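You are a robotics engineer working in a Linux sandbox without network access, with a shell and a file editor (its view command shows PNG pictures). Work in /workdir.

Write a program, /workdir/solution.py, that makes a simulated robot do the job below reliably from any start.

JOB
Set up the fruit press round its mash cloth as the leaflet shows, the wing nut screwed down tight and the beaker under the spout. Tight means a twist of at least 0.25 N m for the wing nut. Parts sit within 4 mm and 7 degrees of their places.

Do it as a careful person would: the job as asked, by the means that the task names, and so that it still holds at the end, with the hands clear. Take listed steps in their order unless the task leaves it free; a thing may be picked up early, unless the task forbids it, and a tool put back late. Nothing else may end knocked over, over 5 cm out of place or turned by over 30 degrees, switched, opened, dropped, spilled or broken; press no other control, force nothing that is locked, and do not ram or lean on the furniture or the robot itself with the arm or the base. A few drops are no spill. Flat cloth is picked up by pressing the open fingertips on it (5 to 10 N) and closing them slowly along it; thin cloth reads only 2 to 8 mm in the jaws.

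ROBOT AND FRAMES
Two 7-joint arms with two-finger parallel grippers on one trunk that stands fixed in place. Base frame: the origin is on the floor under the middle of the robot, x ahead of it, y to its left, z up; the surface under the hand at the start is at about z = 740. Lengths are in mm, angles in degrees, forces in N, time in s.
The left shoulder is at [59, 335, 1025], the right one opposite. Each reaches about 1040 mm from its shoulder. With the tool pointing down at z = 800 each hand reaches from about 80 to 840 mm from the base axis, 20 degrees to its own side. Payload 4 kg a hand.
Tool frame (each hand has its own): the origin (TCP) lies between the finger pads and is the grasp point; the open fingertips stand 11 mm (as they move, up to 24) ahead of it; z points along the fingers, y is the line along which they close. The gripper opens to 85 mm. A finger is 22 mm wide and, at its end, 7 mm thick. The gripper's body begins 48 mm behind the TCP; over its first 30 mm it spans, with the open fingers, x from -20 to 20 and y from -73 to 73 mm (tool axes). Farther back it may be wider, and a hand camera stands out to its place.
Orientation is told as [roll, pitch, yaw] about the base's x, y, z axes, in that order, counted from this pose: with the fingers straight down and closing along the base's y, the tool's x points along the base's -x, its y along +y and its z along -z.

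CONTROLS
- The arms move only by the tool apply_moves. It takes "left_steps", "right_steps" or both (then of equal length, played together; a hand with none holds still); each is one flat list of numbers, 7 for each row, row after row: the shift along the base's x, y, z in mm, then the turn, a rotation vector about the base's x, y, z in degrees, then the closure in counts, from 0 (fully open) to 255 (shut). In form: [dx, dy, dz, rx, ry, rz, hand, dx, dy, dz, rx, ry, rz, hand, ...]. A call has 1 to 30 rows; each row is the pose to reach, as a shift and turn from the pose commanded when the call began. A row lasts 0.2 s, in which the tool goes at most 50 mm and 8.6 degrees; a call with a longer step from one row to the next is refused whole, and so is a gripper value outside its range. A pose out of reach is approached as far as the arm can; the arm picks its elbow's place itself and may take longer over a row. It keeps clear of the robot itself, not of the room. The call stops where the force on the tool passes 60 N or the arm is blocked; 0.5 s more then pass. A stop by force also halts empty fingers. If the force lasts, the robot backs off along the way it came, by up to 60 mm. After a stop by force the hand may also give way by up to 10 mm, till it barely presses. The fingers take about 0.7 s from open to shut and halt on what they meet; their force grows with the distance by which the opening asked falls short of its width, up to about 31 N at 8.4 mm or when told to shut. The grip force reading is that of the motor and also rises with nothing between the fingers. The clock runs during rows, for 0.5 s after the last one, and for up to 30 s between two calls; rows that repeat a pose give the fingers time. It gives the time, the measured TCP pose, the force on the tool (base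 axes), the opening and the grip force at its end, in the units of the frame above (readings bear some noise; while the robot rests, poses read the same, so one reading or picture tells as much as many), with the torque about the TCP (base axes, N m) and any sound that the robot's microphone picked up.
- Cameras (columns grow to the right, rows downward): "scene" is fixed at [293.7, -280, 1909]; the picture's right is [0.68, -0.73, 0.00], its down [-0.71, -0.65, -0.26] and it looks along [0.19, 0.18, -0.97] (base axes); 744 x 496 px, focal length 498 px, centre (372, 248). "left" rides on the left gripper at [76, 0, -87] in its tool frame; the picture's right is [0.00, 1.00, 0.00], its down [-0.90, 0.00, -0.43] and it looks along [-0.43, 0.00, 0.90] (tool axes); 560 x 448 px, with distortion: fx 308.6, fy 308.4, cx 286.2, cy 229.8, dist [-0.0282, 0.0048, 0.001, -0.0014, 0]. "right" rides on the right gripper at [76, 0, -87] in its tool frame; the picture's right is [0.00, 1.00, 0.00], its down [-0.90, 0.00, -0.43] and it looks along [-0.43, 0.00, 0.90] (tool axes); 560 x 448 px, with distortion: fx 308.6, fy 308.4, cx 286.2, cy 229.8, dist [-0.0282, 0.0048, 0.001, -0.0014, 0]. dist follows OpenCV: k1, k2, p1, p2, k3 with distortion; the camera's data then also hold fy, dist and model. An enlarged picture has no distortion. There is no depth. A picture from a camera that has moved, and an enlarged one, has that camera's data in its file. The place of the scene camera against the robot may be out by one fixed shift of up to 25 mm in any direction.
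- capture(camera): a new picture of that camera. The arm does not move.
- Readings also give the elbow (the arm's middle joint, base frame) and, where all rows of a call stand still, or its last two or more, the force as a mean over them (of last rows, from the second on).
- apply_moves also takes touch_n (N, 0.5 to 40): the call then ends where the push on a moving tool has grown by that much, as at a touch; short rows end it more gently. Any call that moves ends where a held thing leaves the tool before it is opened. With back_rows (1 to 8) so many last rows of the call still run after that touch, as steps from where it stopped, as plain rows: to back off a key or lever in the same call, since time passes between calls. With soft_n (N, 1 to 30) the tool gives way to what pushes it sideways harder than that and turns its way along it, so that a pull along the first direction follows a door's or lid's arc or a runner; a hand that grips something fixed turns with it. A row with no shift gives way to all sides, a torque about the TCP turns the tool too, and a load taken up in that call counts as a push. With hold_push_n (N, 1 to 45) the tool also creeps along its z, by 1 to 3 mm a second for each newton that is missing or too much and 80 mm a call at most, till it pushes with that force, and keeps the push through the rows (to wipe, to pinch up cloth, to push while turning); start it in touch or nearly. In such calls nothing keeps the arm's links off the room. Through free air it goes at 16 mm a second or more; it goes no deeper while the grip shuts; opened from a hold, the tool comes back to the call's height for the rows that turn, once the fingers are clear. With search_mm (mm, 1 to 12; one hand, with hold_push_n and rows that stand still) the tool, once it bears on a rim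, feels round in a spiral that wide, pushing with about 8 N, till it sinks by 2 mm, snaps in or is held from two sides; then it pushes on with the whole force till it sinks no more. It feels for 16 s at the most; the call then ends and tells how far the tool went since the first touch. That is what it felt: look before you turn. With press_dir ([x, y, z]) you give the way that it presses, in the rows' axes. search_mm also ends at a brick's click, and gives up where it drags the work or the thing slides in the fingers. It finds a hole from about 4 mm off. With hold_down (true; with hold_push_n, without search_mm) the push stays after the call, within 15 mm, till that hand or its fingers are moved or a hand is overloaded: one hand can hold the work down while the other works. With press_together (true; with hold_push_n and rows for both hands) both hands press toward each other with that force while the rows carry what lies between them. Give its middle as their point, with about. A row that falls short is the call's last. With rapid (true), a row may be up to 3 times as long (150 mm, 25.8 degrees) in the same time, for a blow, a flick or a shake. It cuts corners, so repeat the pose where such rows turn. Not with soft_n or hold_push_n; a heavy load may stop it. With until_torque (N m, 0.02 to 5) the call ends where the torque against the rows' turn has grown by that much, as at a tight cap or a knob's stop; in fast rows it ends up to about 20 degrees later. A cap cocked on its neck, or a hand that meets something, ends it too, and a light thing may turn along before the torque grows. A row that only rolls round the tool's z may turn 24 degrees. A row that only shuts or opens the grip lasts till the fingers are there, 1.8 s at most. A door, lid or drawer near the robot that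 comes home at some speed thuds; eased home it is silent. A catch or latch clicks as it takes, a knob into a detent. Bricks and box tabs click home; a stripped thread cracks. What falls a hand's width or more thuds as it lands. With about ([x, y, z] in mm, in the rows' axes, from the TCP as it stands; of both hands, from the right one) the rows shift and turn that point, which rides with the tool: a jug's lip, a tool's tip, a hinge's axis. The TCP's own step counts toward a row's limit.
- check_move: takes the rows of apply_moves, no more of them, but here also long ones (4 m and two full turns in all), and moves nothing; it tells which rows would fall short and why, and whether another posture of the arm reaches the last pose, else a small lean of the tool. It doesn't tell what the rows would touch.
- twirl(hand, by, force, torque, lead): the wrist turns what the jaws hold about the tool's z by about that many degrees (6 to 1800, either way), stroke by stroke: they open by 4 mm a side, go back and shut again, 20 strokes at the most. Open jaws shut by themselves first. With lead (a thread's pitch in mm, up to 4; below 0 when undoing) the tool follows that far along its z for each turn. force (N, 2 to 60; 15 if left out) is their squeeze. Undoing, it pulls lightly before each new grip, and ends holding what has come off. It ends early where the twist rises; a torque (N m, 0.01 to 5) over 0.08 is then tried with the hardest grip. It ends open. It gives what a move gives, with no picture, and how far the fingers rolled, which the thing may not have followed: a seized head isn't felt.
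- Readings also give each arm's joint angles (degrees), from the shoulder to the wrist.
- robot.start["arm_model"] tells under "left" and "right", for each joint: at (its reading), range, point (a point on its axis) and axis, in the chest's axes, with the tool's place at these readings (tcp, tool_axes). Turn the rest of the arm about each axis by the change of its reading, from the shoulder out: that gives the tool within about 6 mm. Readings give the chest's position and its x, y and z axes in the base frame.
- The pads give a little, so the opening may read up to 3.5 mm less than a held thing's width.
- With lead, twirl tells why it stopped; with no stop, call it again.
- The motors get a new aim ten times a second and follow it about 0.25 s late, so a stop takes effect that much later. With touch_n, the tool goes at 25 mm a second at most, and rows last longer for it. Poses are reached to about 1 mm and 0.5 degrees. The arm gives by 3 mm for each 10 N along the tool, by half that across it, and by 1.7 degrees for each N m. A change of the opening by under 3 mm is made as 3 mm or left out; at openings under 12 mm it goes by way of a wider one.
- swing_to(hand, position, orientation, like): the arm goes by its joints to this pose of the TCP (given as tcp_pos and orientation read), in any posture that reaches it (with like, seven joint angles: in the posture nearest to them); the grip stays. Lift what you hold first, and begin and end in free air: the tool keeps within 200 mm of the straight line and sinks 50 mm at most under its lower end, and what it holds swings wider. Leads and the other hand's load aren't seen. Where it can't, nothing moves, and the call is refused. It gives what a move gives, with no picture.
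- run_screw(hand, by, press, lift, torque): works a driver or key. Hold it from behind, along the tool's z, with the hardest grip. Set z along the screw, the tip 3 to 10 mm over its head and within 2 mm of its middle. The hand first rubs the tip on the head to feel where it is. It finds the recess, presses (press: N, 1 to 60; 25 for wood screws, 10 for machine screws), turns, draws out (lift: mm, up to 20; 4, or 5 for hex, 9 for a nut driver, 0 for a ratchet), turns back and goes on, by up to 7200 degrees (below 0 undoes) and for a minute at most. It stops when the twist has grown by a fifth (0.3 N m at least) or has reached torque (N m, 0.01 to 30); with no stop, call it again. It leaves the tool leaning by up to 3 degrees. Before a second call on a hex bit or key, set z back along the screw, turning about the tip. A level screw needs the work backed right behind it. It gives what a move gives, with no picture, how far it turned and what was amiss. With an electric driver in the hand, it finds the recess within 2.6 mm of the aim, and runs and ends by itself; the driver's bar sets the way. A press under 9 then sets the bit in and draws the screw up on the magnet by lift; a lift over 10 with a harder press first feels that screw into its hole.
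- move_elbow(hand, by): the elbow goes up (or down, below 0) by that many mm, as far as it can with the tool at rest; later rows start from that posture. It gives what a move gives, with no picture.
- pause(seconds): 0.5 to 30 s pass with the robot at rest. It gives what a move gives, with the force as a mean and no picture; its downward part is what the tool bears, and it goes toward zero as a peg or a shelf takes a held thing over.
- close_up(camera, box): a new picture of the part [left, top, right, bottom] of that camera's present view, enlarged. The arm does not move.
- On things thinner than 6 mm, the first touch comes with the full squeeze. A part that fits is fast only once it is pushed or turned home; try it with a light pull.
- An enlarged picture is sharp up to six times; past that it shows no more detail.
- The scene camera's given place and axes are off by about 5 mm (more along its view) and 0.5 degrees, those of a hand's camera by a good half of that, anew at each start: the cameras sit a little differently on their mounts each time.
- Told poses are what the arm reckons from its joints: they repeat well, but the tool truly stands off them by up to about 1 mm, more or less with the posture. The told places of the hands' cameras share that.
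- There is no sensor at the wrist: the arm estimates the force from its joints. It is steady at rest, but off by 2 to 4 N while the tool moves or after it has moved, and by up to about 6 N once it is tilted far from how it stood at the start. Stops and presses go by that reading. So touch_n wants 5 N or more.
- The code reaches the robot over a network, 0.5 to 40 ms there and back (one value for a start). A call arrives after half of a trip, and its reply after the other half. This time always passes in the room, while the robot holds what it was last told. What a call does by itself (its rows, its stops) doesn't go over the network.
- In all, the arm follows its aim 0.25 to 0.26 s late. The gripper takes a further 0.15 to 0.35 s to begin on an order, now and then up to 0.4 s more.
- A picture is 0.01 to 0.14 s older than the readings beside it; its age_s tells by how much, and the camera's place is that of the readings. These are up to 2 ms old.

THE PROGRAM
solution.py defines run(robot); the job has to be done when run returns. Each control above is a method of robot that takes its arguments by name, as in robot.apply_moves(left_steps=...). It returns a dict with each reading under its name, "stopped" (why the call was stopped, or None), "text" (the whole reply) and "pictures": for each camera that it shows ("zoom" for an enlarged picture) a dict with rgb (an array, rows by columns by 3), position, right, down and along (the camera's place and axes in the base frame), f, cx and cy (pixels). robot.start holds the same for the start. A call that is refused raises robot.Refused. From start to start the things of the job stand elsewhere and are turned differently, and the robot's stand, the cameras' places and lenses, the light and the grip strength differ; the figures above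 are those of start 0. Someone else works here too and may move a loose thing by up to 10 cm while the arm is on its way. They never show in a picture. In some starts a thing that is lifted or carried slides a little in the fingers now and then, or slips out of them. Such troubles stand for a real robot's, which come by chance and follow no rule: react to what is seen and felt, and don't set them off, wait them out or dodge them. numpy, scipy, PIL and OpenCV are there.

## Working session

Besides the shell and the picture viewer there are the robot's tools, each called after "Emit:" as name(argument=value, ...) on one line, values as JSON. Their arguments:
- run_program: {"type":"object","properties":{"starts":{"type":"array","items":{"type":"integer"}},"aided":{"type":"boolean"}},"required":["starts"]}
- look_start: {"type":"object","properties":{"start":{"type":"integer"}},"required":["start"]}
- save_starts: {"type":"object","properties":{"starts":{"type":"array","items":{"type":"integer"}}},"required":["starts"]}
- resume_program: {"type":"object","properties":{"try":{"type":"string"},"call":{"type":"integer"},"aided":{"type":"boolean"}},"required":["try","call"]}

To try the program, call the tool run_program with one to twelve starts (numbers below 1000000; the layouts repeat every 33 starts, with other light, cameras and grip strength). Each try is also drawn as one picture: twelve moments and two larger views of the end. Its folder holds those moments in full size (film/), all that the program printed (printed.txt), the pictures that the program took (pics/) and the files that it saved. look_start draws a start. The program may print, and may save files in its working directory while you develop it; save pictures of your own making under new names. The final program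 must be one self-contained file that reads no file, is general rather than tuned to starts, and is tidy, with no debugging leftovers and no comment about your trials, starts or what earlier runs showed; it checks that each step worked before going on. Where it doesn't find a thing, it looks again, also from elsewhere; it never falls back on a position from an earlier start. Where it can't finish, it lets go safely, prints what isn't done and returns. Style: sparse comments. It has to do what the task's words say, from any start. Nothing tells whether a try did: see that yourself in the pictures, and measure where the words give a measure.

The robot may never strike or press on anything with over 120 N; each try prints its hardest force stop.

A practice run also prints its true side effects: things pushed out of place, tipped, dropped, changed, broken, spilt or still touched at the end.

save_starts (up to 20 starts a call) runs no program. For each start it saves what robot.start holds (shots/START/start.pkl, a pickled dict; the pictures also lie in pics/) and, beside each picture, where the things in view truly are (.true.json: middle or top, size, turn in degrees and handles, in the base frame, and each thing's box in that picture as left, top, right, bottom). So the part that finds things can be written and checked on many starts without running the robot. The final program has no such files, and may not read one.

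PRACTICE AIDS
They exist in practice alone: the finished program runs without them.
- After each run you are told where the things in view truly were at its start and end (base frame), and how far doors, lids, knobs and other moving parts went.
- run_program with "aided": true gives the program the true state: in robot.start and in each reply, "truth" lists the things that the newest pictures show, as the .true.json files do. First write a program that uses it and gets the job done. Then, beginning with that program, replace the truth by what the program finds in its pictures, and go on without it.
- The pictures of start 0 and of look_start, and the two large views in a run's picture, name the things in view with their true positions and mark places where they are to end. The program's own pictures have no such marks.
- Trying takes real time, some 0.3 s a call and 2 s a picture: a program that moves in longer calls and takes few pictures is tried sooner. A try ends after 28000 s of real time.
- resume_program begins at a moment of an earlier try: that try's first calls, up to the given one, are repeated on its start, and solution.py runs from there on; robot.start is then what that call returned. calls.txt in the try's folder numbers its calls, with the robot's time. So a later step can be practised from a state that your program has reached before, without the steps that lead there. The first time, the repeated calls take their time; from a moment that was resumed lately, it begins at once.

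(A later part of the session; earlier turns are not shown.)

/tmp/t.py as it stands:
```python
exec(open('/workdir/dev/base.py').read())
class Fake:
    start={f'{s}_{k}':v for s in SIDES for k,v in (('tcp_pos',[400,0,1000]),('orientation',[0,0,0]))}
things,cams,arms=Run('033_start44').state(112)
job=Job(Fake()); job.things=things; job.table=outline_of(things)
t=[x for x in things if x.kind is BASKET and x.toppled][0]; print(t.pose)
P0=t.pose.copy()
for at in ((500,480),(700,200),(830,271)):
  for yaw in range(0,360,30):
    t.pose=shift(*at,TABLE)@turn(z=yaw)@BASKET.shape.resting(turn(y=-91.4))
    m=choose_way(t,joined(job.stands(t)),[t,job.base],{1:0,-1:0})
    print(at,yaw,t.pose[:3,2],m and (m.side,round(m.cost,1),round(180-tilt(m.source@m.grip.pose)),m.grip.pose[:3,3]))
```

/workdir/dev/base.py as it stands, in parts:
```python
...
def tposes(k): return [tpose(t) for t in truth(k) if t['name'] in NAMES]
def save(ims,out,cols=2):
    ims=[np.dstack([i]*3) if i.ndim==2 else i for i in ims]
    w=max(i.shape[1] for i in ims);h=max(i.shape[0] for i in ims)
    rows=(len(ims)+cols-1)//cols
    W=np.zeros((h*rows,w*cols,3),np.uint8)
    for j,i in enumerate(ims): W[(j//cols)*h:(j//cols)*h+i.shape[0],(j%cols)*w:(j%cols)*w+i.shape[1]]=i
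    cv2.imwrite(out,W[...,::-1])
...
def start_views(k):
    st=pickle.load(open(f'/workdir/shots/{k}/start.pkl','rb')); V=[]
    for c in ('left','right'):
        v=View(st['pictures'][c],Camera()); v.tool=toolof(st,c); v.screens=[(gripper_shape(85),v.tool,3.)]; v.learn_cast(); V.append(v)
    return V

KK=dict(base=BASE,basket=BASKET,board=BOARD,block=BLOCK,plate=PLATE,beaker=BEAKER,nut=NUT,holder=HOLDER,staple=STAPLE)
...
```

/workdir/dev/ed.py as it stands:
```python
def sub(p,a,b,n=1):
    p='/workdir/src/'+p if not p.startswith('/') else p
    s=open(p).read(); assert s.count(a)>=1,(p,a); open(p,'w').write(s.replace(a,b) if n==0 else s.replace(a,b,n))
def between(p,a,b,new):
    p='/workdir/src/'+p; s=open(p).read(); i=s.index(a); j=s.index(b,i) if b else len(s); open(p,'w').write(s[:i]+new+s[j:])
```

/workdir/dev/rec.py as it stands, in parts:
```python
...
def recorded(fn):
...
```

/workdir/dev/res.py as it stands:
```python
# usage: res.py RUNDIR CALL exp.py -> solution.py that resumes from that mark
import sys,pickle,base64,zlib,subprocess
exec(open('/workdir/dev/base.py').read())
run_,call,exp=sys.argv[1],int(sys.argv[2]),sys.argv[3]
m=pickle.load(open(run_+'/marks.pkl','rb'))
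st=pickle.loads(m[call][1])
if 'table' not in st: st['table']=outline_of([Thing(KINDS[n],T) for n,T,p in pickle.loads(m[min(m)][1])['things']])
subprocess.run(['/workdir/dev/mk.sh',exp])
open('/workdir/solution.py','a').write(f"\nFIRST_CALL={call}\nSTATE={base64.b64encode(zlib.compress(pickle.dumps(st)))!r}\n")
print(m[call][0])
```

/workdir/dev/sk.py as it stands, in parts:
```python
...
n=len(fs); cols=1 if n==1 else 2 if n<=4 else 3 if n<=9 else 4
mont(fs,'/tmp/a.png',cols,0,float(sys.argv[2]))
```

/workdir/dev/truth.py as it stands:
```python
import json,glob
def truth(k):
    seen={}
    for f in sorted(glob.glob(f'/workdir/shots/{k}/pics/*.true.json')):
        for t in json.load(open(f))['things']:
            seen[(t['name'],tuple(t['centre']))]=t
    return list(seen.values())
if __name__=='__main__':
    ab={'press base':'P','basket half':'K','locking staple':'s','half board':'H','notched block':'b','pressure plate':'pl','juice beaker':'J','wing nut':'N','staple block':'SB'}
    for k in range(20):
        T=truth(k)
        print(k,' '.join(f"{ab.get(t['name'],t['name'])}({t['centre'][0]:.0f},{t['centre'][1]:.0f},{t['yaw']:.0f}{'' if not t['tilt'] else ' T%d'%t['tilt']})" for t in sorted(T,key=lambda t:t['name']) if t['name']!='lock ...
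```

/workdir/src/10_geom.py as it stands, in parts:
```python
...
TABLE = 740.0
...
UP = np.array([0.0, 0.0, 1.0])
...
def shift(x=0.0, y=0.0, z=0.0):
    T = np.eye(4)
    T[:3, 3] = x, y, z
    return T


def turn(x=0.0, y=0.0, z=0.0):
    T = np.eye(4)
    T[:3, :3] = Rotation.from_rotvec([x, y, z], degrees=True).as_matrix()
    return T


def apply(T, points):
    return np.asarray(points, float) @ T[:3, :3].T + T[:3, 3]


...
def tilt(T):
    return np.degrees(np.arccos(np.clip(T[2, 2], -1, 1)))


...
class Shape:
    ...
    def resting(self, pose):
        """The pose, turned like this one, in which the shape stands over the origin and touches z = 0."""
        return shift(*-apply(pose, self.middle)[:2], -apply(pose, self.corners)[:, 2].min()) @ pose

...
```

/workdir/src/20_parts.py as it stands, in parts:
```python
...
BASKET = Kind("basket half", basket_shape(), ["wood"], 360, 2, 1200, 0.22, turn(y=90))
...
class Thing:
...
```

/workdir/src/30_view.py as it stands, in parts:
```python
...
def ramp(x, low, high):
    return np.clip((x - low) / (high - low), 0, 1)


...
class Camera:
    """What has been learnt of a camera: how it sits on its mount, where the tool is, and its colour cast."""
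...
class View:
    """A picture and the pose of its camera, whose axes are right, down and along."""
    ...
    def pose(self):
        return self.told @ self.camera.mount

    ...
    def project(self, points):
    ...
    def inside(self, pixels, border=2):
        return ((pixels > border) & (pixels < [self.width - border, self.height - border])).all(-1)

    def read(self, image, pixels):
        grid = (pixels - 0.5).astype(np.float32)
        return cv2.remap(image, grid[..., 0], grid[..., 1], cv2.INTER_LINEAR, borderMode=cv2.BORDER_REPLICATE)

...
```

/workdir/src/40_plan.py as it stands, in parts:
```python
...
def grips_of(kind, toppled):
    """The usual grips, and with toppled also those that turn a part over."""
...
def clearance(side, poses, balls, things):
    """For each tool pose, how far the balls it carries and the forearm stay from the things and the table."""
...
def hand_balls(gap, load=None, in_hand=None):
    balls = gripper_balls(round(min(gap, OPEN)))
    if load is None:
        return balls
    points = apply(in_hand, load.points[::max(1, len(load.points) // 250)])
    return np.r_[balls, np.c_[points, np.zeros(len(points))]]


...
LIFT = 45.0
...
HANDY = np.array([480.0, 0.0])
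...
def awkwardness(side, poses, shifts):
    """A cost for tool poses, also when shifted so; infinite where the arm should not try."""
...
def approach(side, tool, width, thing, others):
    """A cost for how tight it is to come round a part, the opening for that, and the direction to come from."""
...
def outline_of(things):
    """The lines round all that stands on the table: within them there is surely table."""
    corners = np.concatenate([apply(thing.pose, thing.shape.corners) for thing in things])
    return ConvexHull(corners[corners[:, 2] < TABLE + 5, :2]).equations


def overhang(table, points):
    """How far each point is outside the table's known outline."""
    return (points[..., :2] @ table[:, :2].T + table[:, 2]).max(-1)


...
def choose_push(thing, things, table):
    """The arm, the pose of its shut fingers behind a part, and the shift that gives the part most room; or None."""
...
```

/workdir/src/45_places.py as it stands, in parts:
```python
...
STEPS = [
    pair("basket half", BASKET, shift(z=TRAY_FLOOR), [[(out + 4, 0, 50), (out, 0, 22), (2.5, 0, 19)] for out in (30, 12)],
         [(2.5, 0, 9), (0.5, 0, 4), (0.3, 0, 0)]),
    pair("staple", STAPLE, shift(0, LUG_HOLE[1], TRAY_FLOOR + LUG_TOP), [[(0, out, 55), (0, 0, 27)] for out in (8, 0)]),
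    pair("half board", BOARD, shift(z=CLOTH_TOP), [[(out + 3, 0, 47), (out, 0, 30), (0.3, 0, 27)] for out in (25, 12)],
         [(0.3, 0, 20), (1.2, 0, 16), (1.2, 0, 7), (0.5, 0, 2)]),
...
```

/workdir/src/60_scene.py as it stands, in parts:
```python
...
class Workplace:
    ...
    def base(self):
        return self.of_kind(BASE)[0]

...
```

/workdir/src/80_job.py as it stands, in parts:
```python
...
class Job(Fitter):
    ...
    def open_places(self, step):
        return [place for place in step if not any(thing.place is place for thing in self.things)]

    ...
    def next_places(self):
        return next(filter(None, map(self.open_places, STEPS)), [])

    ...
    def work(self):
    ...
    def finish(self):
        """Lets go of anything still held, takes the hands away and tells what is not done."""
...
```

```bash
cd /workdir; cat > /tmp/t2.py <<'E'
exec(open('/workdir/dev/base.py').read())
t=Thing(BASKET,shift(700,200,TABLE)@turn(z=0)@BASKET.shape.resting(turn(y=-91.4)))
G=grips_of(BASKET,True); print(len(G), len(grips_of(BASKET,False)))
for g in G:
    T=t.pose@g.pose; lean=180-tilt(T)
    if lean<70 and g.width!=7:
        aw=[float(awkwardness(s,T,[LIFT*UP])) for s in (1,-1)]
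        if g.width>10 and not (lean<9 or 28<lean<34): continue
        print(g.width,g.pose[:3,3].round(),f'c{g.cost:.1f} lean {lean:.0f} up-lean {180-tilt(g.pose):.0f} aw {np.array(aw)}', 'table',clearance(1,[T],hand_balls(g.width+9),[]),'part',clearance(1,[T],hand_balls(g.width+9),[t]),approach(1,T,g.width,t,[])[:2])
E
python /tmp/t2.py | cut -c1-200 | head -120
```

```text
3208 660
8.5 [ 43.  42. 100.] c0.5 lean 55 up-lean 48 aw [3.45  inf] table [11.19] part [3.01] (np.float64(0.5293383148717415), 26.5)
8.5 [ 43.  42. 100.] c0.5 lean 55 up-lean 48 aw [5.44  inf] table [11.19] part [3.01] (np.float64(0.5293383148717415), 26.5)
8.5 [ 44.  42. 103.] c0.6 lean 60 up-lean 40 aw [inf inf] table [12.62] part [3.59] (np.float64(0.5), 26.5)
8.5 [ 44.  42. 103.] c0.6 lean 60 up-lean 40 aw [inf inf] table [12.62] part [3.59] (np.float64(0.5), 26.5)
8.5 [ 43.  43. 100.] c0.5 lean 60 up-lean 40 aw [inf inf] table [11.9] part [3.32] (np.float64(0.5), 26.5)
8.5 [ 43.  43. 100.] c0.5 lean 60 up-lean 40 aw [inf inf] table [11.9] part [3.32] (np.float64(0.5), 26.5)
8.5 [ 43.  42. 105.] c0.7 lean 66 up-lean 32 aw [inf inf] table [13.54] part [4.12] (np.float64(0.5), 26.5)
8.5 [ 43.  42. 105.] c0.7 lean 66 up-lean 32 aw [inf inf] table [2.28] part [2.28] (np.float64(0.9619995772838592), 26.5)
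8.5 [ 42.  43. 102.] c0.5 lean 66 up-lean 32 aw [inf inf] table [12.96] part [3.82] (np.float64(0.5), 26.5)
8.5 [ 42.  43. 102.] c0.5 lean 66 up-lean 32 aw [inf inf] table [1.71] part [1.71] (np.float64(1.114808561404546), 26.5)
8.5 [ 42.  43. 100.] c0.5 lean 66 up-lean 32 aw [inf inf] table [12.39] part [3.51] (np.float64(0.5), 26.5)
8.5 [ 42.  43. 100.] c0.5 lean 66 up-lean 32 aw [inf inf] table [1.13] part [1.13] (np.float64(inf), 26.5)
8.5 [41. 44. 97.] c0.5 lean 66 up-lean 32 aw [inf inf] table [11.82] part [3.2] (np.float64(0.5), 26.5)
8.5 [41. 44. 97.] c0.5 lean 66 up-lean 32 aw [inf inf] table [0.56] part [0.56] (np.float64(inf), 26.5)
8.5 [ 44.  42. 102.] c0.7 lean 55 up-lean 48 aw [3.48  inf] table [11.36] part [3.2] (np.float64(0.5000311849136855), 26.5)
8.5 [ 44.  42. 102.] c0.7 lean 55 up-lean 48 aw [5.46  inf] table [11.36] part [3.2] (np.float64(0.5000311849136855), 26.5)
8.5 [ 43.  42. 100.] c0.5 lean 55 up-lean 48 aw [3.45  inf] table [11.19] part [3.01] (np.float64(0.5293383148717415), 26.5)
8.5 [ 43.  42. 100.] c0.5 lean 55 up-lean 48 aw [5.44  inf] table [11.19] part [3.01] (np.float64(0.5293383148717415), 26.5)
8.5 [ 44.  42. 105.] c0.9 lean 60 up-lean 40 aw [inf inf] table [12.75] part [3.78] (np.float64(0.5), 26.5)
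8.5 [ 44.  42. 105.] c0.9 lean 60 up-lean 40 aw [inf inf] table [12.75] part [3.78] (np.float64(0.5), 26.5)
8.5 [ 44.  42. 102.] c0.6 lean 60 up-lean 40 aw [inf inf] table [12.5] part [3.63] (np.float64(0.5), 26.5)
8.5 [ 44.  42. 102.] c0.6 lean 60 up-lean 40 aw [inf inf] table [12.5] part [3.63] (np.float64(0.5), 26.5)
8.5 [ 43.  43. 100.] c0.5 lean 60 up-lean 40 aw [inf inf] table [11.78] part [3.26] (np.float64(0.500885447965023), 26.5)
8.5 [ 43.  43. 100.] c0.5 lean 60 up-lean 40 aw [inf inf] table [11.78] part [3.26] (np.float64(0.500885447965023), 26.5)
8.5 [ 44.  42. 107.] c1.0 lean 66 up-lean 32 aw [inf inf] table [13.91] part [4.33] (np.float64(0.5), 26.5)
8.5 [ 44.  42. 107.] c1.0 lean 66 up-lean 32 aw [inf inf] table [2.65] part [2.65] (np.float64(0.8738870700200398), 26.5)
8.5 [ 43.  43. 104.] c0.6 lean 66 up-lean 32 aw [inf inf] table [13.34] part [4.02] (np.float64(0.5), 26.5)
8.5 [ 43.  43. 104.] c0.6 lean 66 up-lean 32 aw [inf inf] table [2.08] part [2.08] (np.float64(1.0124481519063315), 26.5)
8.5 [ 42.  43. 102.] c0.5 lean 66 up-lean 32 aw [inf inf] table [12.77] part [3.71] (np.float64(0.5), 26.5)
8.5 [ 42.  43. 102.] c0.5 lean 66 up-lean 32 aw [inf inf] table [1.51] part [1.51] (np.float64(1.1728228033830723), 26.5)
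8.5 [42. 44. 99.] c0.5 lean 66 up-lean 32 aw [inf inf] table [12.19] part [3.41] (np.float64(0.5), 26.5)
8.5 [42. 44. 99.] c0.5 lean 66 up-lean 32 aw [inf inf] table [0.94] part [0.94] (np.float64(inf), 26.5)
8.5 [ 44.  42. 102.] c0.9 lean 50 up-lean 56 aw [1.22  inf] table [10.44] part [4.29] (np.float64(0.5077597659841634), 26.5)
8.5 [ 44.  42. 102.] c0.9 lean 50 up-lean 56 aw [3.2 inf] table [10.44] part [4.29] (np.float64(0.5077597659841634), 26.5)
8.5 [ 43.  43. 101.] c0.6 lean 50 up-lean 56 aw [1.22  inf] table [9.94] part [2.81] (np.float64(0.5725823553490728), 26.5)
8.5 [ 43.  43. 101.] c0.6 lean 50 up-lean 56 aw [3.2 inf] table [9.94] part [2.81] (np.float64(0.5725823553490728), 26.5)
8.5 [ 44.  42. 105.] c1.2 lean 55 up-lean 48 aw [3.53  inf] table [11.42] part [5.01] (np.float64(0.5), 26.5)
8.5 [ 44.  42. 105.] c1.2 lean 55 up-lean 48 aw [5.52  inf] table [11.42] part [5.01] (np.float64(0.5), 26.5)
8.5 [ 44.  42. 103.] c0.8 lean 55 up-lean 48 aw [3.49  inf] table [11.38] part [3.56] (np.float64(0.5), 26.5)
8.5 [ 44.  42. 103.] c0.8 lean 55 up-lean 48 aw [5.48  inf] table [11.38] part [3.56] (np.float64(0.5), 26.5)
8.5 [ 43.  42. 101.] c0.6 lean 55 up-lean 48 aw [3.47  inf] table [11.21] part [3.03] (np.float64(0.5095485847443342), 26.5)
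8.5 [ 43.  42. 101.] c0.6 lean 55 up-lean 48 aw [5.46  inf] table [11.21] part [3.03] (np.float64(0.5095485847443342), 26.5)
8.5 [ 44.  42. 108.] c1.5 lean 60 up-lean 40 aw [inf inf] table [12.33] part [4.59] (np.float64(0.5), 26.5)
8.5 [ 44.  42. 108.] c1.5 lean 60 up-lean 40 aw [inf inf] table [12.33] part [4.59] (np.float64(0.5), 26.5)
8.5 [ 44.  42. 105.] c1.0 lean 60 up-lean 40 aw [inf inf] table [12.68] part [3.78] (np.float64(0.5), 26.5)
8.5 [ 44.  42. 105.] c1.0 lean 60 up-lean 40 aw [inf inf] table [12.68] part [3.78] (np.float64(0.5), 26.5)
8.5 [ 44.  42. 103.] c0.6 lean 60 up-lean 40 aw [inf inf] table [12.74] part [3.55] (np.float64(0.5), 26.5)
8.5 [ 44.  42. 103.] c0.6 lean 60 up-lean 40 aw [inf inf] table [12.74] part [3.55] (np.float64(0.5), 26.5)
8.5 [ 43.  43. 101.] c0.5 lean 60 up-lean 40 aw [inf inf] table [12.02] part [3.38] (np.float64(0.50012172252234), 26.5)
8.5 [ 43.  43. 101.] c0.5 lean 60 up-lean 40 aw [inf inf] table [12.02] part [3.38] (np.float64(0.50012172252234), 26.5)
8.5 [ 43.  42. 107.] c1.1 lean 66 up-lean 32 aw [inf inf] table [13.84] part [4.3] (np.float64(0.5), 26.5)
8.5 [ 43.  42. 107.] c1.1 lean 66 up-lean 32 aw [inf inf] table [2.58] part [2.58] (np.float64(0.8907254382967948), 26.5)
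8.5 [ 43.  43. 105.] c0.7 lean 66 up-lean 32 aw [inf inf] table [13.43] part [4.07] (np.float64(0.5), 26.5)
8.5 [ 43.  43. 105.] c0.7 lean 66 up-lean 32 aw [inf inf] table [2.17] part [2.17] (np.float64(0.9880486508210501), 26.5)
8.5 [ 42.  43. 102.] c0.5 lean 66 up-lean 32 aw [inf inf] table [12.86] part [3.76] (np.float64(0.5), 26.5)
8.5 [ 42.  43. 102.] c0.5 lean 66 up-lean 32 aw [inf inf] table [1.6] part [1.6] (np.float64(1.1448034942150116), 26.5)
8.5 [ 43. -42. 105.] c0.7 lean 66 up-lean 32 aw [ inf 3.57] table [2.28] part [2.28] (np.float64(0.9619995772838592), 26.5)
8.5 [ 43. -42. 105.] c0.7 lean 66 up-lean 32 aw [ inf 1.75] table [13.54] part [4.12] (np.float64(0.5), 26.5)
8.5 [ 42. -43. 102.] c0.5 lean 66 up-lean 32 aw [ inf 3.58] table [1.71] part [1.71] (np.float64(1.114808561404546), 26.5)
8.5 [ 42. -43. 102.] c0.5 lean 66 up-lean 32 aw [ inf 1.76] table [12.96] part [3.82] (np.float64(0.5), 26.5)
8.5 [ 42. -43. 100.] c0.5 lean 66 up-lean 32 aw [inf 3.6] table [1.13] part [1.13] (np.float64(inf), 26.5)
8.5 [ 42. -43. 100.] c0.5 lean 66 up-lean 32 aw [ inf 1.77] table [12.39] part [3.51] (np.float64(0.5), 26.5)
8.5 [ 41. -44.  97.] c0.5 lean 66 up-lean 32 aw [ inf 3.61] table [0.56] part [0.56] (np.float64(inf), 26.5)
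8.5 [ 41. -44.  97.] c0.5 lean 66 up-lean 32 aw [ inf 1.79] table [11.82] part [3.2] (np.float64(0.5), 26.5)
8.5 [ 44. -42. 103.] c0.6 lean 60 up-lean 40 aw [ inf 4.03] table [12.62] part [3.61] (np.float64(0.5), 26.5)
8.5 [ 44. -42. 103.] c0.6 lean 60 up-lean 40 aw [ inf 2.09] table [12.62] part [3.61] (np.float64(0.5), 26.5)
8.5 [ 43. -43. 100.] c0.5 lean 60 up-lean 40 aw [ inf 4.05] table [11.9] part [3.32] (np.float64(0.5), 26.5)
8.5 [ 43. -43. 100.] c0.5 lean 60 up-lean 40 aw [ inf 2.12] table [11.9] part [3.32] (np.float64(0.5), 26.5)
8.5 [ 43. -42. 100.] c0.5 lean 55 up-lean 48 aw [inf inf] table [11.19] part [3.01] (np.float64(0.5293383148717415), 26.5)
8.5 [ 43. -42. 100.] c0.5 lean 55 up-lean 48 aw [inf inf] table [11.19] part [3.01] (np.float64(0.5293383148717415), 26.5)
8.5 [ 44. -42. 107.] c1.0 lean 66 up-lean 32 aw [ inf 3.56] table [2.65] part [2.65] (np.float64(0.8738870700200398), 26.5)
8.5 [ 44. -42. 107.] c1.0 lean 66 up-lean 32 aw [ inf 1.74] table [13.91] part [4.33] (np.float64(0.5), 26.5)
8.5 [ 43. -43. 104.] c0.6 lean 66 up-lean 32 aw [ inf 3.57] table [2.08] part [2.08] (np.float64(1.0124481519063315), 26.5)
8.5 [ 43. -43. 104.] c0.6 lean 66 up-lean 32 aw [ inf 1.75] table [13.34] part [4.02] (np.float64(0.5), 26.5)
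8.5 [ 42. -43. 102.] c0.5 lean 66 up-lean 32 aw [ inf 3.59] table [1.51] part [1.51] (np.float64(1.1728228033830723), 26.5)
8.5 [ 42. -43. 102.] c0.5 lean 66 up-lean 32 aw [ inf 1.76] table [12.77] part [3.71] (np.float64(0.5), 26.5)
8.5 [ 42. -44.  99.] c0.5 lean 66 up-lean 32 aw [inf 3.6] table [0.94] part [0.94] (np.float64(inf), 26.5)
8.5 [ 42. -44.  99.] c0.5 lean 66 up-lean 32 aw [ inf 1.78] table [12.19] part [3.41] (np.float64(0.5), 26.5)
8.5 [ 44. -42. 105.] c0.9 lean 60 up-lean 40 aw [ inf 3.99] table [12.75] part [3.78] (np.float64(0.5), 26.5)
8.5 [ 44. -42. 105.] c0.9 lean 60 up-lean 40 aw [ inf 2.06] table [12.75] part [3.78] (np.float64(0.5), 26.5)
8.5 [ 44. -42. 102.] c0.6 lean 60 up-lean 40 aw [ inf 4.03] table [12.5] part [3.63] (np.float64(0.5), 26.5)
8.5 [ 44. -42. 102.] c0.6 lean 60 up-lean 40 aw [ inf 2.09] table [12.5] part [3.63] (np.float64(0.5), 26.5)
8.5 [ 43. -43. 100.] c0.5 lean 60 up-lean 40 aw [ inf 4.06] table [11.78] part [3.26] (np.float64(0.500887225969935), 26.5)
8.5 [ 43. -43. 100.] c0.5 lean 60 up-lean 40 aw [ inf 2.12] table [11.78] part [3.26] (np.float64(0.500887225969935), 26.5)
8.5 [ 44. -42. 102.] c0.7 lean 55 up-lean 48 aw [inf inf] table [11.36] part [3.18] (np.float64(0.5000311829690645), 26.5)
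8.5 [ 44. -42. 102.] c0.7 lean 55 up-lean 48 aw [inf inf] table [11.36] part [3.18] (np.float64(0.5000311829690645), 26.5)
8.5 [ 43. -42. 100.] c0.5 lean 55 up-lean 48 aw [inf inf] table [11.19] part [3.01] (np.float64(0.5293383148717415), 26.5)
8.5 [ 43. -42. 100.] c0.5 lean 55 up-lean 48 aw [inf inf] table [11.19] part [3.01] (np.float64(0.5293383148717415), 26.5)
8.5 [ 43. -42. 107.] c1.1 lean 66 up-lean 32 aw [ inf 3.56] table [2.58] part [2.58] (np.float64(0.8907254382967948), 26.5)
8.5 [ 43. -42. 107.] c1.1 lean 66 up-lean 32 aw [ inf 1.73] table [13.84] part [4.3] (np.float64(0.5), 26.5)
8.5 [ 43. -43. 105.] c0.7 lean 66 up-lean 32 aw [ inf 3.57] table [2.17] part [2.17] (np.float64(0.9880486508210501), 26.5)
8.5 [ 43. -43. 105.] c0.7 lean 66 up-lean 32 aw [ inf 1.75] table [13.43] part [4.07] (np.float64(0.5), 26.5)
8.5 [ 42. -43. 102.] c0.5 lean 66 up-lean 32 aw [ inf 3.58] table [1.6] part [1.6] (np.float64(1.1448034942150116), 26.5)
8.5 [ 42. -43. 102.] c0.5 lean 66 up-lean 32 aw [ inf 1.76] table [12.86] part [3.76] (np.float64(0.5), 26.5)
8.5 [ 44. -42. 108.] c1.5 lean 60 up-lean 40 aw [ inf 3.93] table [12.33] part [4.61] (np.float64(0.5), 26.5)
8.5 [ 44. -42. 108.] c1.5 lean 60 up-lean 40 aw [inf  2.] table [12.33] part [4.61] (np.float64(0.5), 26.5)
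8.5 [ 44. -42. 105.] c1.0 lean 60 up-lean 40 aw [ inf 3.98] table [12.68] part [3.77] (np.float64(0.5), 26.5)
8.5 [ 44. -42. 105.] c1.0 lean 60 up-lean 40 aw [ inf 2.04] table [12.68] part [3.77] (np.float64(0.5), 26.5)
8.5 [ 44. -42. 103.] c0.6 lean 60 up-lean 40 aw [ inf 4.02] table [12.74] part [3.59] (np.float64(0.5), 26.5)
8.5 [ 44. -42. 103.] c0.6 lean 60 up-lean 40 aw [ inf 2.08] table [12.74] part [3.59] (np.float64(0.5), 26.5)
8.5 [ 43. -43. 101.] c0.5 lean 60 up-lean 40 aw [ inf 4.05] table [12.02] part [3.38] (np.float64(0.5001217206013583), 26.5)
8.5 [ 43. -43. 101.] c0.5 lean 60 up-lean 40 aw [ inf 2.11] table [12.02] part [3.38] (np.float64(0.5001217206013583), 26.5)
8.5 [ 44. -42. 105.] c1.2 lean 55 up-lean 48 aw [inf inf] table [11.42] part [5.01] (np.float64(0.5), 26.5)
8.5 [ 44. -42. 105.] c1.2 lean 55 up-lean 48 aw [inf inf] table [11.42] part [5.01] (np.float64(0.5), 26.5)
8.5 [ 44. -42. 103.] c0.8 lean 55 up-lean 48 aw [inf inf] table [11.38] part [3.55] (np.float64(0.5), 26.5)
8.5 [ 44. -42. 103.] c0.8 lean 55 up-lean 48 aw [inf inf] table [11.38] part [3.55] (np.float64(0.5), 26.5)
8.5 [ 43. -42. 101.] c0.6 lean 55 up-lean 48 aw [inf inf] table [11.21] part [3.03] (np.float64(0.5094712427739144), 26.5)
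8.5 [ 43. -42. 101.] c0.6 lean 55 up-lean 48 aw [inf inf] table [11.21] part [3.03] (np.float64(0.5094712427739144), 26.5)
8.5 [ 44. -42. 102.] c0.9 lean 50 up-lean 56 aw [inf inf] table [10.44] part [4.29] (np.float64(0.5078288472368588), 26.5)
8.5 [ 44. -42. 102.] c0.9 lean 50 up-lean 56 aw [inf inf] table [10.44] part [4.29] (np.float64(0.5078288472368588), 26.5)
8.5 [ 43. -43. 101.] c0.6 lean 50 up-lean 56 aw [inf inf] table [9.94] part [2.82] (np.float64(0.5725426758680214), 26.5)
8.5 [ 43. -43. 101.] c0.6 lean 50 up-lean 56 aw [inf inf] table [9.94] part [2.82] (np.float64(0.5725426758680214), 26.5)
10.8 [34. 77. 79.] c1.6 lean 2 up-lean 90 aw [0.28  inf] table [6.5] part [3.77] (np.float64(0.12542929021966154), 28.8)
10.8 [34. 77. 79.] c1.6 lean 2 up-lean 90 aw [0.1 inf] table [6.5] part [3.77] (np.float64(0.12542929021966154), 28.8)
10.8 [31. 77. 79.] c1.2 lean 2 up-lean 90 aw [0.28  inf] table [3.5] part [3.42] (np.float64(0.21711541257364117), 28.8)
10.8 [31. 77. 79.] c1.2 lean 2 up-lean 90 aw [0.1 inf] table [3.5] part [3.42] (np.float64(0.21711541257364117), 28.8)
10.8 [28. 77. 79.] c1.0 lean 2 up-lean 90 aw [0.28  inf] table [0.51] part [0.51] (np.float64(inf), 28.8)
10.8 [28. 77. 79.] c1.0 lean 2 up-lean 90 aw [0.1 inf] table [0.51] part [0.51] (np.float64(inf), 28.8)
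10.8 [25. 77. 79.] c1.0 lean 2 up-lean 90 aw [0.28  inf] table [-2.49] part [-2.49] (np.float64(inf), 28.8)
```

```bash
cd /workdir; cat > /tmp/t3.py <<'E'
exec(open('/workdir/dev/base.py').read())
ims=[]
for k in range(20):
    st=pickle.load(open(f'/workdir/shots/{k}/start.pkl','rb')); v=View(st['pictures']['scene'],Camera())
    grid=np.moveaxis(np.mgrid[1250:150:-5,900:-900:-5,TABLE:TABLE+1][...,0],0,-1)
    px=v.project(grid); im=v.read(v.rgb,px)*v.inside(px)[...,None]; im=np.ascontiguousarray(im.astype(np.uint8))
    things=[Thing(KK[n],T) for n,T in tposes(k)]
    E=outline_of(things); m=(np.abs(overhang(E,grid))<3); im[m]=(255,255,0)
    cv2.putText(im,str(k),(5,20),0,0.7,(0,255,0),2)
    ims.append(im)
save(ims,'/tmp/a.png',4)
E
python /tmp/t3.py
```

```text
(no output)
```

View /tmp/a.png

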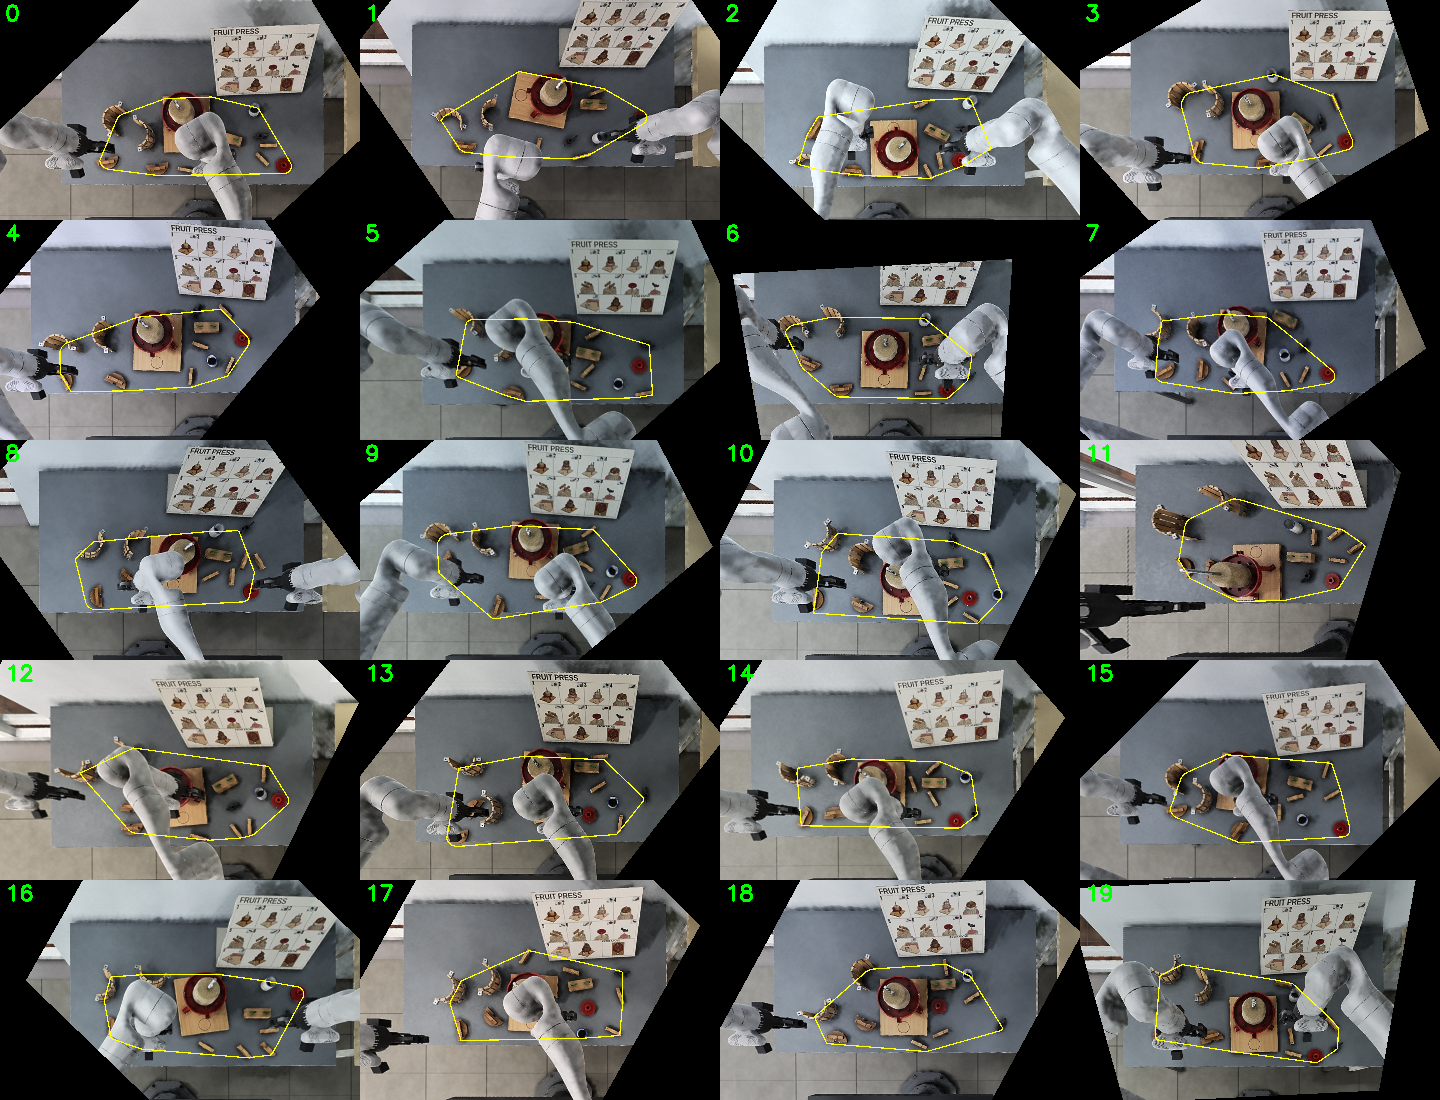

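```bash
cd /workdir; cat > /tmp/e.py <<'E'
exec(open('/workdir/dev/ed.py').read())
between('40_plan.py','def outline_of(','def choose_push(','''def outline_of(things):
    """Opposite corners of the rectangle round all that stands on the table, to which the robot stands square."""
    corners = np.concatenate([apply(thing.pose, thing.shape.corners) for thing in things])
    feet = corners[corners[:, 2] < TABLE + 5, :2]
    return np.array([feet.min(0), feet.max(0)])


def overhang(table, points):
    """How far each point is outside the table's known outline."""
    return np.maximum(table[0] - points[..., :2], points[..., :2] - table[1]).max(-1)


def free_places(thing, things, table, count):
    """Places on the table, well apart, with room for this thing; the handiest first."""
    grid = np.mgrid[430:790:15, -570:571:15].reshape(2, -1).T
    taken = np.concatenate([apply(other.pose, other.shape.points[::3]) for other in things if other is not thing])
    size = np.linalg.norm((thing.shape.corners - thing.shape.middle)[:, :2], axis=1).max()
    room = np.where(overhang(table, grid) < -20 - size / 2, cKDTree(taken[:, :2]).query(grid)[0] - size, 0)
    costs = np.linalg.norm(grid - HANDY, axis=1) / 300 + 2 * (1 - ramp(room, 0, 50))
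    places = []
    for k in np.argsort(costs):
        if room[k] > 8 and len(places) < count and all(np.linalg.norm(grid[k] - place) > 90 for place in places):
            places.append(grid[k])
    return places


''')
E
python /tmp/e.py; sed -i "s/job.table=outline_of(things)/job.table=outline_of(Run('033_start44').state(31)[0]); print(job.table)/; s/^P0=.*/print(free_places(t,things,job.table,5))/; s/\[t,job.base\]/things/" /tmp/t.py; time python /tmp/t.py; sed -i "s/if 'table' not in st: st\['table'\]/st['table']/" dev/res.py;  python dev/t_mark.py 033_start44:112
```

```text
[[ 444.86 -543.04]
 [ 956.44  408.98]]
[[  0.    -0.89   0.45 810.05]
 [ -0.    -0.45  -0.89 312.19]
 [  1.     0.    -0.   737.96]
 [  0.     0.     0.     1.  ]]
[array([775, 300]), array([760, 210])]
(500, 480) 0 [-1.    0.   -0.02] (1, np.float64(5.4), 50, array([ 42.99, -42.59, 100.63]))
(500, 480) 30 [-0.87 -0.5  -0.02] (1, np.float64(6.4), 50, array([ 42.99,  42.59, 100.63]))
(500, 480) 60 [-0.5  -0.87 -0.02] (1, np.float64(4.7), 60, array([ 42.95,  42.62, 100.3 ]))
(500, 480) 90 [-0.   -1.   -0.02] (1, np.float64(4.7), 60, array([ 42.95,  42.62, 100.3 ]))
(500, 480) 120 [ 0.5  -0.87 -0.02] (1, np.float64(4.8), 55, array([ 43.43, -42.26, 100.12]))
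(500, 480) 150 [ 0.87 -0.5  -0.02] (1, np.float64(4.8), 60, array([ 42.83, -42.72, 100.  ]))
(500, 480) 180 [ 1.   -0.   -0.02] (1, np.float64(5.2), 50, array([ 42.99, -42.59, 100.63]))
(500, 480) 210 [ 0.87  0.5  -0.02] (1, np.float64(5.6), 50, array([ 42.99,  42.59, 100.63]))
(500, 480) 240 [ 0.5   0.87 -0.02] (1, np.float64(4.8), 55, array([ 43.43,  42.26, 100.12]))
(500, 480) 270 [ 0.    1.   -0.02] (1, np.float64(4.7), 60, array([ 42.95,  42.62, 100.3 ]))
(500, 480) 300 [-0.5   0.87 -0.02] (1, np.float64(4.7), 60, array([ 42.95, -42.62, 100.3 ]))
(500, 480) 330 [-0.87  0.5  -0.02] (1, np.float64(4.7), 60, array([ 42.95, -42.62, 100.3 ]))
(700, 200) 0 [-1.    0.   -0.02] None
(700, 200) 30 [-0.87 -0.5  -0.02] (-1, np.float64(5.2), 50, array([ 42.99, -42.59, 100.63]))
(700, 200) 60 [-0.5  -0.87 -0.02] None
(700, 200) 90 [-0.   -1.   -0.02] None
(700, 200) 120 [ 0.5  -0.87 -0.02] (-1, np.float64(6.4), 50, array([ 42.99, -42.59, 100.63]))
(700, 200) 150 [ 0.87 -0.5  -0.02] None
(700, 200) 180 [ 1.   -0.   -0.02] None
(700, 200) 210 [ 0.87  0.5  -0.02] (1, np.float64(9.0), 68, array([ 58.12,  17.17, 102.21]))
(700, 200) 240 [ 0.5   0.87 -0.02] (1, np.float64(5.1), 50, array([ 42.99,  42.59, 100.63]))
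(700, 200) 270 [ 0.    1.   -0.02] (1, np.float64(4.8), 60, array([ 43.08,  42.52, 100.7 ]))
(700, 200) 300 [-0.5   0.87 -0.02] None
(700, 200) 330 [-0.87  0.5  -0.02] (-1, np.float64(5.9), 50, array([ 42.99,  42.59, 100.63]))
(830, 271) 0 [-1.    0.   -0.02] (1, np.float64(5.3), 50, array([ 42.99,  42.59, 100.63]))
(830, 271) 30 [-0.87 -0.5  -0.02] (1, np.float64(4.9), 55, array([ 43.43,  42.26, 100.12]))
(830, 271) 60 [-0.5  -0.87 -0.02] (1, np.float64(5.3), 55, array([ 43.43, -42.26, 100.12]))
(830, 271) 90 [-0.   -1.   -0.02] (1, np.float64(6.9), 47, array([ 45.28, -40.28, 102.21]))
(830, 271) 120 [ 0.5  -0.87 -0.02] None
(830, 271) 150 [ 0.87 -0.5  -0.02] None
(830, 271) 180 [ 1.   -0.   -0.02] None
(830, 271) 210 [ 0.87  0.5  -0.02] None
(830, 271) 240 [ 0.5   0.87 -0.02] (1, np.float64(7.8), 68, array([ 58.12,  17.17, 102.21]))
(830, 271) 270 [ 0.    1.   -0.02] (1, np.float64(5.3), 50, array([ 42.99,  42.59, 100.63]))
(830, 271) 300 [-0.5   0.87 -0.02] (1, np.float64(6.2), 66, array([ 42.28, -43.13, 101.61]))
(830, 271) 330 [-0.87  0.5  -0.02] (1, np.float64(4.8), 55, array([ 43.43, -42.26, 100.11]))
033_start44:112 bed:L1.9/14>14w10.8 stand:L4.8/54>48w8.5 PLACE:L0.4/24>24w7 55s
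real	1m42.370s
user	1m42.133s
sys	0m0.205s
```

```bash
cd /workdir; cat > /tmp/e.py <<'E'
exec(open('/workdir/dev/ed.py').read())
sub('40_plan.py','''    """Opposite corners of the rectangle round all that stands on the table, to which the robot stands square."""''','''    """Opposite corners of a rectangle of table: that round all that stands on it, and a little to the sides."""''')
sub('40_plan.py',"return np.array([feet.min(0), feet.max(0)])","return np.array([feet.min(0) - [0, 60], feet.max(0) + [0, 60]])")
E
python /tmp/e.py
cat > dev/e11.py <<'E'
def exp(robot):
    job=Job(robot); first=job.next_places()[0]; adv=job.advance
    step=[s for s in STEPS if first in s][0]
    job.advance=lambda: bool(job.open_places(step)) and adv()
    job.work(); job.finish()
run=recorded(exp)
E
grep -n MARK runs/033_start44/notes.txt | head -8; python dev/res.py runs/033_start44 112 dev/e11.py
```

```text
70:[31] MARK step
79:[41] MARK recover
110:[61] MARK step
129:[80] MARK lower
135:[84] MARK step
143:[92] MARK recover
177:[112] MARK step
183:[118] MARK recover
step
```

Emit:
resume_program(try="033_start44", call=112)

```text
start 44: the program ran to its end; ended at 416 s after 56 calls; force stops 0; side effects: none; picture: runs/034_start44/film.png
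truly, at the start (base frame, mm): press base middle [585.0, 2.0, 863.0], turned 91.0 degrees; basket half middle [921.0, 108.0, 786.0], turned -34.0 degrees; locking staple middle [658.0, -188.0, 767.0], turned -93.0 degrees; basket half middle [791.0, 345.0, 786.0], turned 117.0 degrees; locking staple middle [654.0, -252.0, 767.0], turned -93.0 degrees; half board middle [596.0, 224.0, 753.0], turned -91.0 degrees; half board middle [620.0, 357.0, 753.0], turned -58.0 degrees; notched block middle [642.0, -398.0, 750.0], turned 84.0 degrees; notched block middle [755.0, -281.0, 750.0], turned 178.0 degrees; notched block middle [771.0, -387.0, 750.0], turned -53.0 degrees; notched block middle [703.0, -485.0, 750.0], turned 123.0 degrees; pressure plate middle [543.0, -368.0, 750.0], turned -150.0 degrees; juice beaker middle [804.0, -193.0, 766.0], turned 45.0 degrees; wing nut middle [565.0, -250.0, 755.0], turned 144.0 degrees; staple block middle [656.0, -220.0, 755.0], turned -93.0 degrees
truly, at the end (base frame, mm): press base middle [585.0, 2.0, 863.0], turned 91.0 degrees; basket half middle [558.0, -32.0, 864.0], turned -90.0 degrees; locking staple middle [658.0, -188.0, 767.0], turned -93.0 degrees; basket half middle [557.0, 34.0, 864.0], turned 91.0 degrees; locking staple middle [654.0, -252.0, 767.0], turned -93.0 degrees; half board middle [596.0, 224.0, 753.0], turned -91.0 degrees; half board middle [620.0, 357.0, 753.0], turned -58.0 degrees; notched block middle [642.0, -398.0, 750.0], turned 84.0 degrees; notched block middle [755.0, -281.0, 750.0], turned 178.0 degrees; notched block middle [771.0, -387.0, 750.0], turned -53.0 degrees; notched block middle [703.0, -485.0, 750.0], turned 123.0 degrees; pressure plate middle [543.0, -368.0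, 750.0], turned -150.0 degrees; juice beaker middle [804.0, -193.0, 766.0], turned 45.0 degrees; wing nut middle [565.0, -250.0, 755.0], turned 144.0 degrees
Not done: staple, staple, half board, half board, lower block, lower block, upper block, upper block, pressure plate, wing nut, beaker, tightening the wing nut
MB 233 calls 168 real time 271 cpu 146
```

```bash
cd /workdir; cut -c1-170 runs/034_start44/notes.txt | grep -v "    go"
```

```text
[112] MARK step
[112] === detour basket half left cost 1.9 width 10.8 lean 14 clock 285.1
[114] confirm basket half [ 0.76  0.02  0.14 -0.    0.02 -0.11] e0.52 c0.92 n0.75
[117]   gripped None gap 10.0 of 10.8 force [0.5 0.5 1.6] off [-0.07 -0.25 -0.02 -0.09  0.16  0.14]
[118]   grasp [ 0.3   0.48 -0.14  0.77 -0.39 -0.  ] e0.52
[121]   hold [ 0.29  0.49 -0.16  0.82 -0.33 -0.  ] e0.56/0.53/0.53 gap 10.0 f [ 0.   0.2 -2.7]
[123] elbow 33 [-15.7, 57.1, -14.5, 62.1, -1.9, 57.8, 72.2] [-0.12 -0.01 -0.11  0.12  0.04 -0.03] 332.4
[124]   hold [ 1.09  0.54  0.54  0.67 -3.25  0.1 ] e0.31/0.52/0.53 gap 10.0 f [-0.3  0.8 -2.8]
[126]   hold [ 1.11  0.54  0.55  0.65 -3.29  0.11] e0.53/0.54/0.54 gap 10.0 f [-1.  -0.4 -0.7]
[126]   line up [ 0.24  0.11  0.34 -0.07 -0.04  0.05] lag [-0.15  0.16  0.02 -0.1  -0.1  -0.17]
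[126] MARK lower
[127]   lowered:  left -0.5 force [-1.7  1.3  1.6] lag [ 0.47 -0.28  0.5   0.06 -0.23 -0.17]
[128]   let go: gap 22.8 force [0.8 1.4 1.7] way [-3.68  7.92 57.34]
[129] MARK step
[129] === detour basket half left cost 4.8 width 8.5 lean 54 clock 341.3
[131] confirm basket half [ 1.05 -0.82  0.04 -0.02 -0.01  0.32] e0.70 c0.77 n0.24
[134]   gripped None gap 9.2 of 8.5 force [0.4 0.9 3. ] off [ 0.06  0.19 -0.49  0.01  0.2  -0.02]
[135]   grasp [-0.19  0.52 -0.24  0.52  0.01 -0.32] e0.72
[138]   hold [-0.21  0.56 -0.25  0.56  0.   -0.36] e0.72/0.72/0.73 gap 9.2 f [ 0.4  0.1 -1.4]
[140]   hold [-0.18  0.62 -0.24  0.41 -0.   -0.36] e0.44/0.53/0.59 gap 8.8 f [-0.7  0.9  0.2]
[142]   hold [-0.16  0.65 -0.24  0.28  0.01 -0.35] e0.46/0.54/0.59 gap 8.8 f [-0.6  0.6  1.4]
[142]   line up [ 0.03  0.52  0.2   0.17 -0.08  0.14] lag [-0.   -0.61 -0.19 -0.11 -0.01  0.05]
[142] MARK lower
[143]   lowered:  left 2.1 force [-1.4 -1.6  5.4] lag [ 0.76 -1.39  3.14  0.43 -0.08 -0.24]
[144]   let go: gap 20.0 force [-0.7  0.1  2.1] way [ 0.  0. 58.]
[145] MARK step
[145] === basket half left cost 0.4 width 7 lean 24 clock 374.4
[147] elbow 86 [19.3, 54.9, 19.0, 55.0, 8.1, 63.1, -72.3] [ 0.35  0.54 -0.27  0.35  0.01 -0.22] 382.0
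[148] confirm basket half [ 3.37 -6.61  0.02 -0.02 -0.01 -1.88] e0.65 c0.85 n0.25
[151]   gripped None gap 7.5 of 7 force [-0.4  1.4  0.7] off [-0.08  0.24 -0.07  0.07  0.1   0.02]
[152]   grasp [ 0.37 -0.26 -0.01 -0.76 -0.29  0.25] e0.76
[155]   hold [ 0.38 -0.29 -0.01 -0.8  -0.27  0.24] e0.78/0.79/0.78 gap 7.5 f [-0.3 -0.5 -3.5]
[157]   hold [ 0.37 -0.33 -0.02 -0.86 -0.33  0.31] e0.65/0.66/0.66 gap 7.5 f [-0.1  1.  -0.6]
[157]   assembly [-0.01  0.12  0.07  0.02  0.03  0.05] e0.70
[159]   hold [ 0.37 -0.37 -0.03 -0.89 -0.38  0.29] e0.71/0.72/0.72 gap 7.5 f [ 0.6  0.3 -0.2]
[159]   assembly [ 0.21 -0.14  0.23  0.    0.02 -0.02] e0.78
[162]   hold [ 0.37 -0.4  -0.03 -0.89 -0.38  0.26] e0.77/0.77/0.78 gap 7.5 f [-0.4  1.6 -0.4]
[162]   assembly [-0.1  -0.06  0.08  0.01  0.01 -0.02] e0.84
[162]   line up [ 0.01  0.1   0.25  0.03  0.04 -0.03] lag [ 0.01 -0.17 -0.08 -0.11  0.06 -0.07]
[162] MARK lower
[163]   lowered:  left -0.2 force [-1.   0.1  1.6] lag [ 0.1   0.3   0.83 -0.15  0.12 -0.04]
[164]   let go: gap 12.8 force [-0.7  0.4  1.5] way [-12.15  -0.54  56.71]
[166]   assembly [ 0.14 -0.29  0.04 -0.    0.01  0.03] e0.77
[166] VERIFY basket half 0.5 mm 0.3 deg e0.69/0.59
[166]   colours 0.00 0.00
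```

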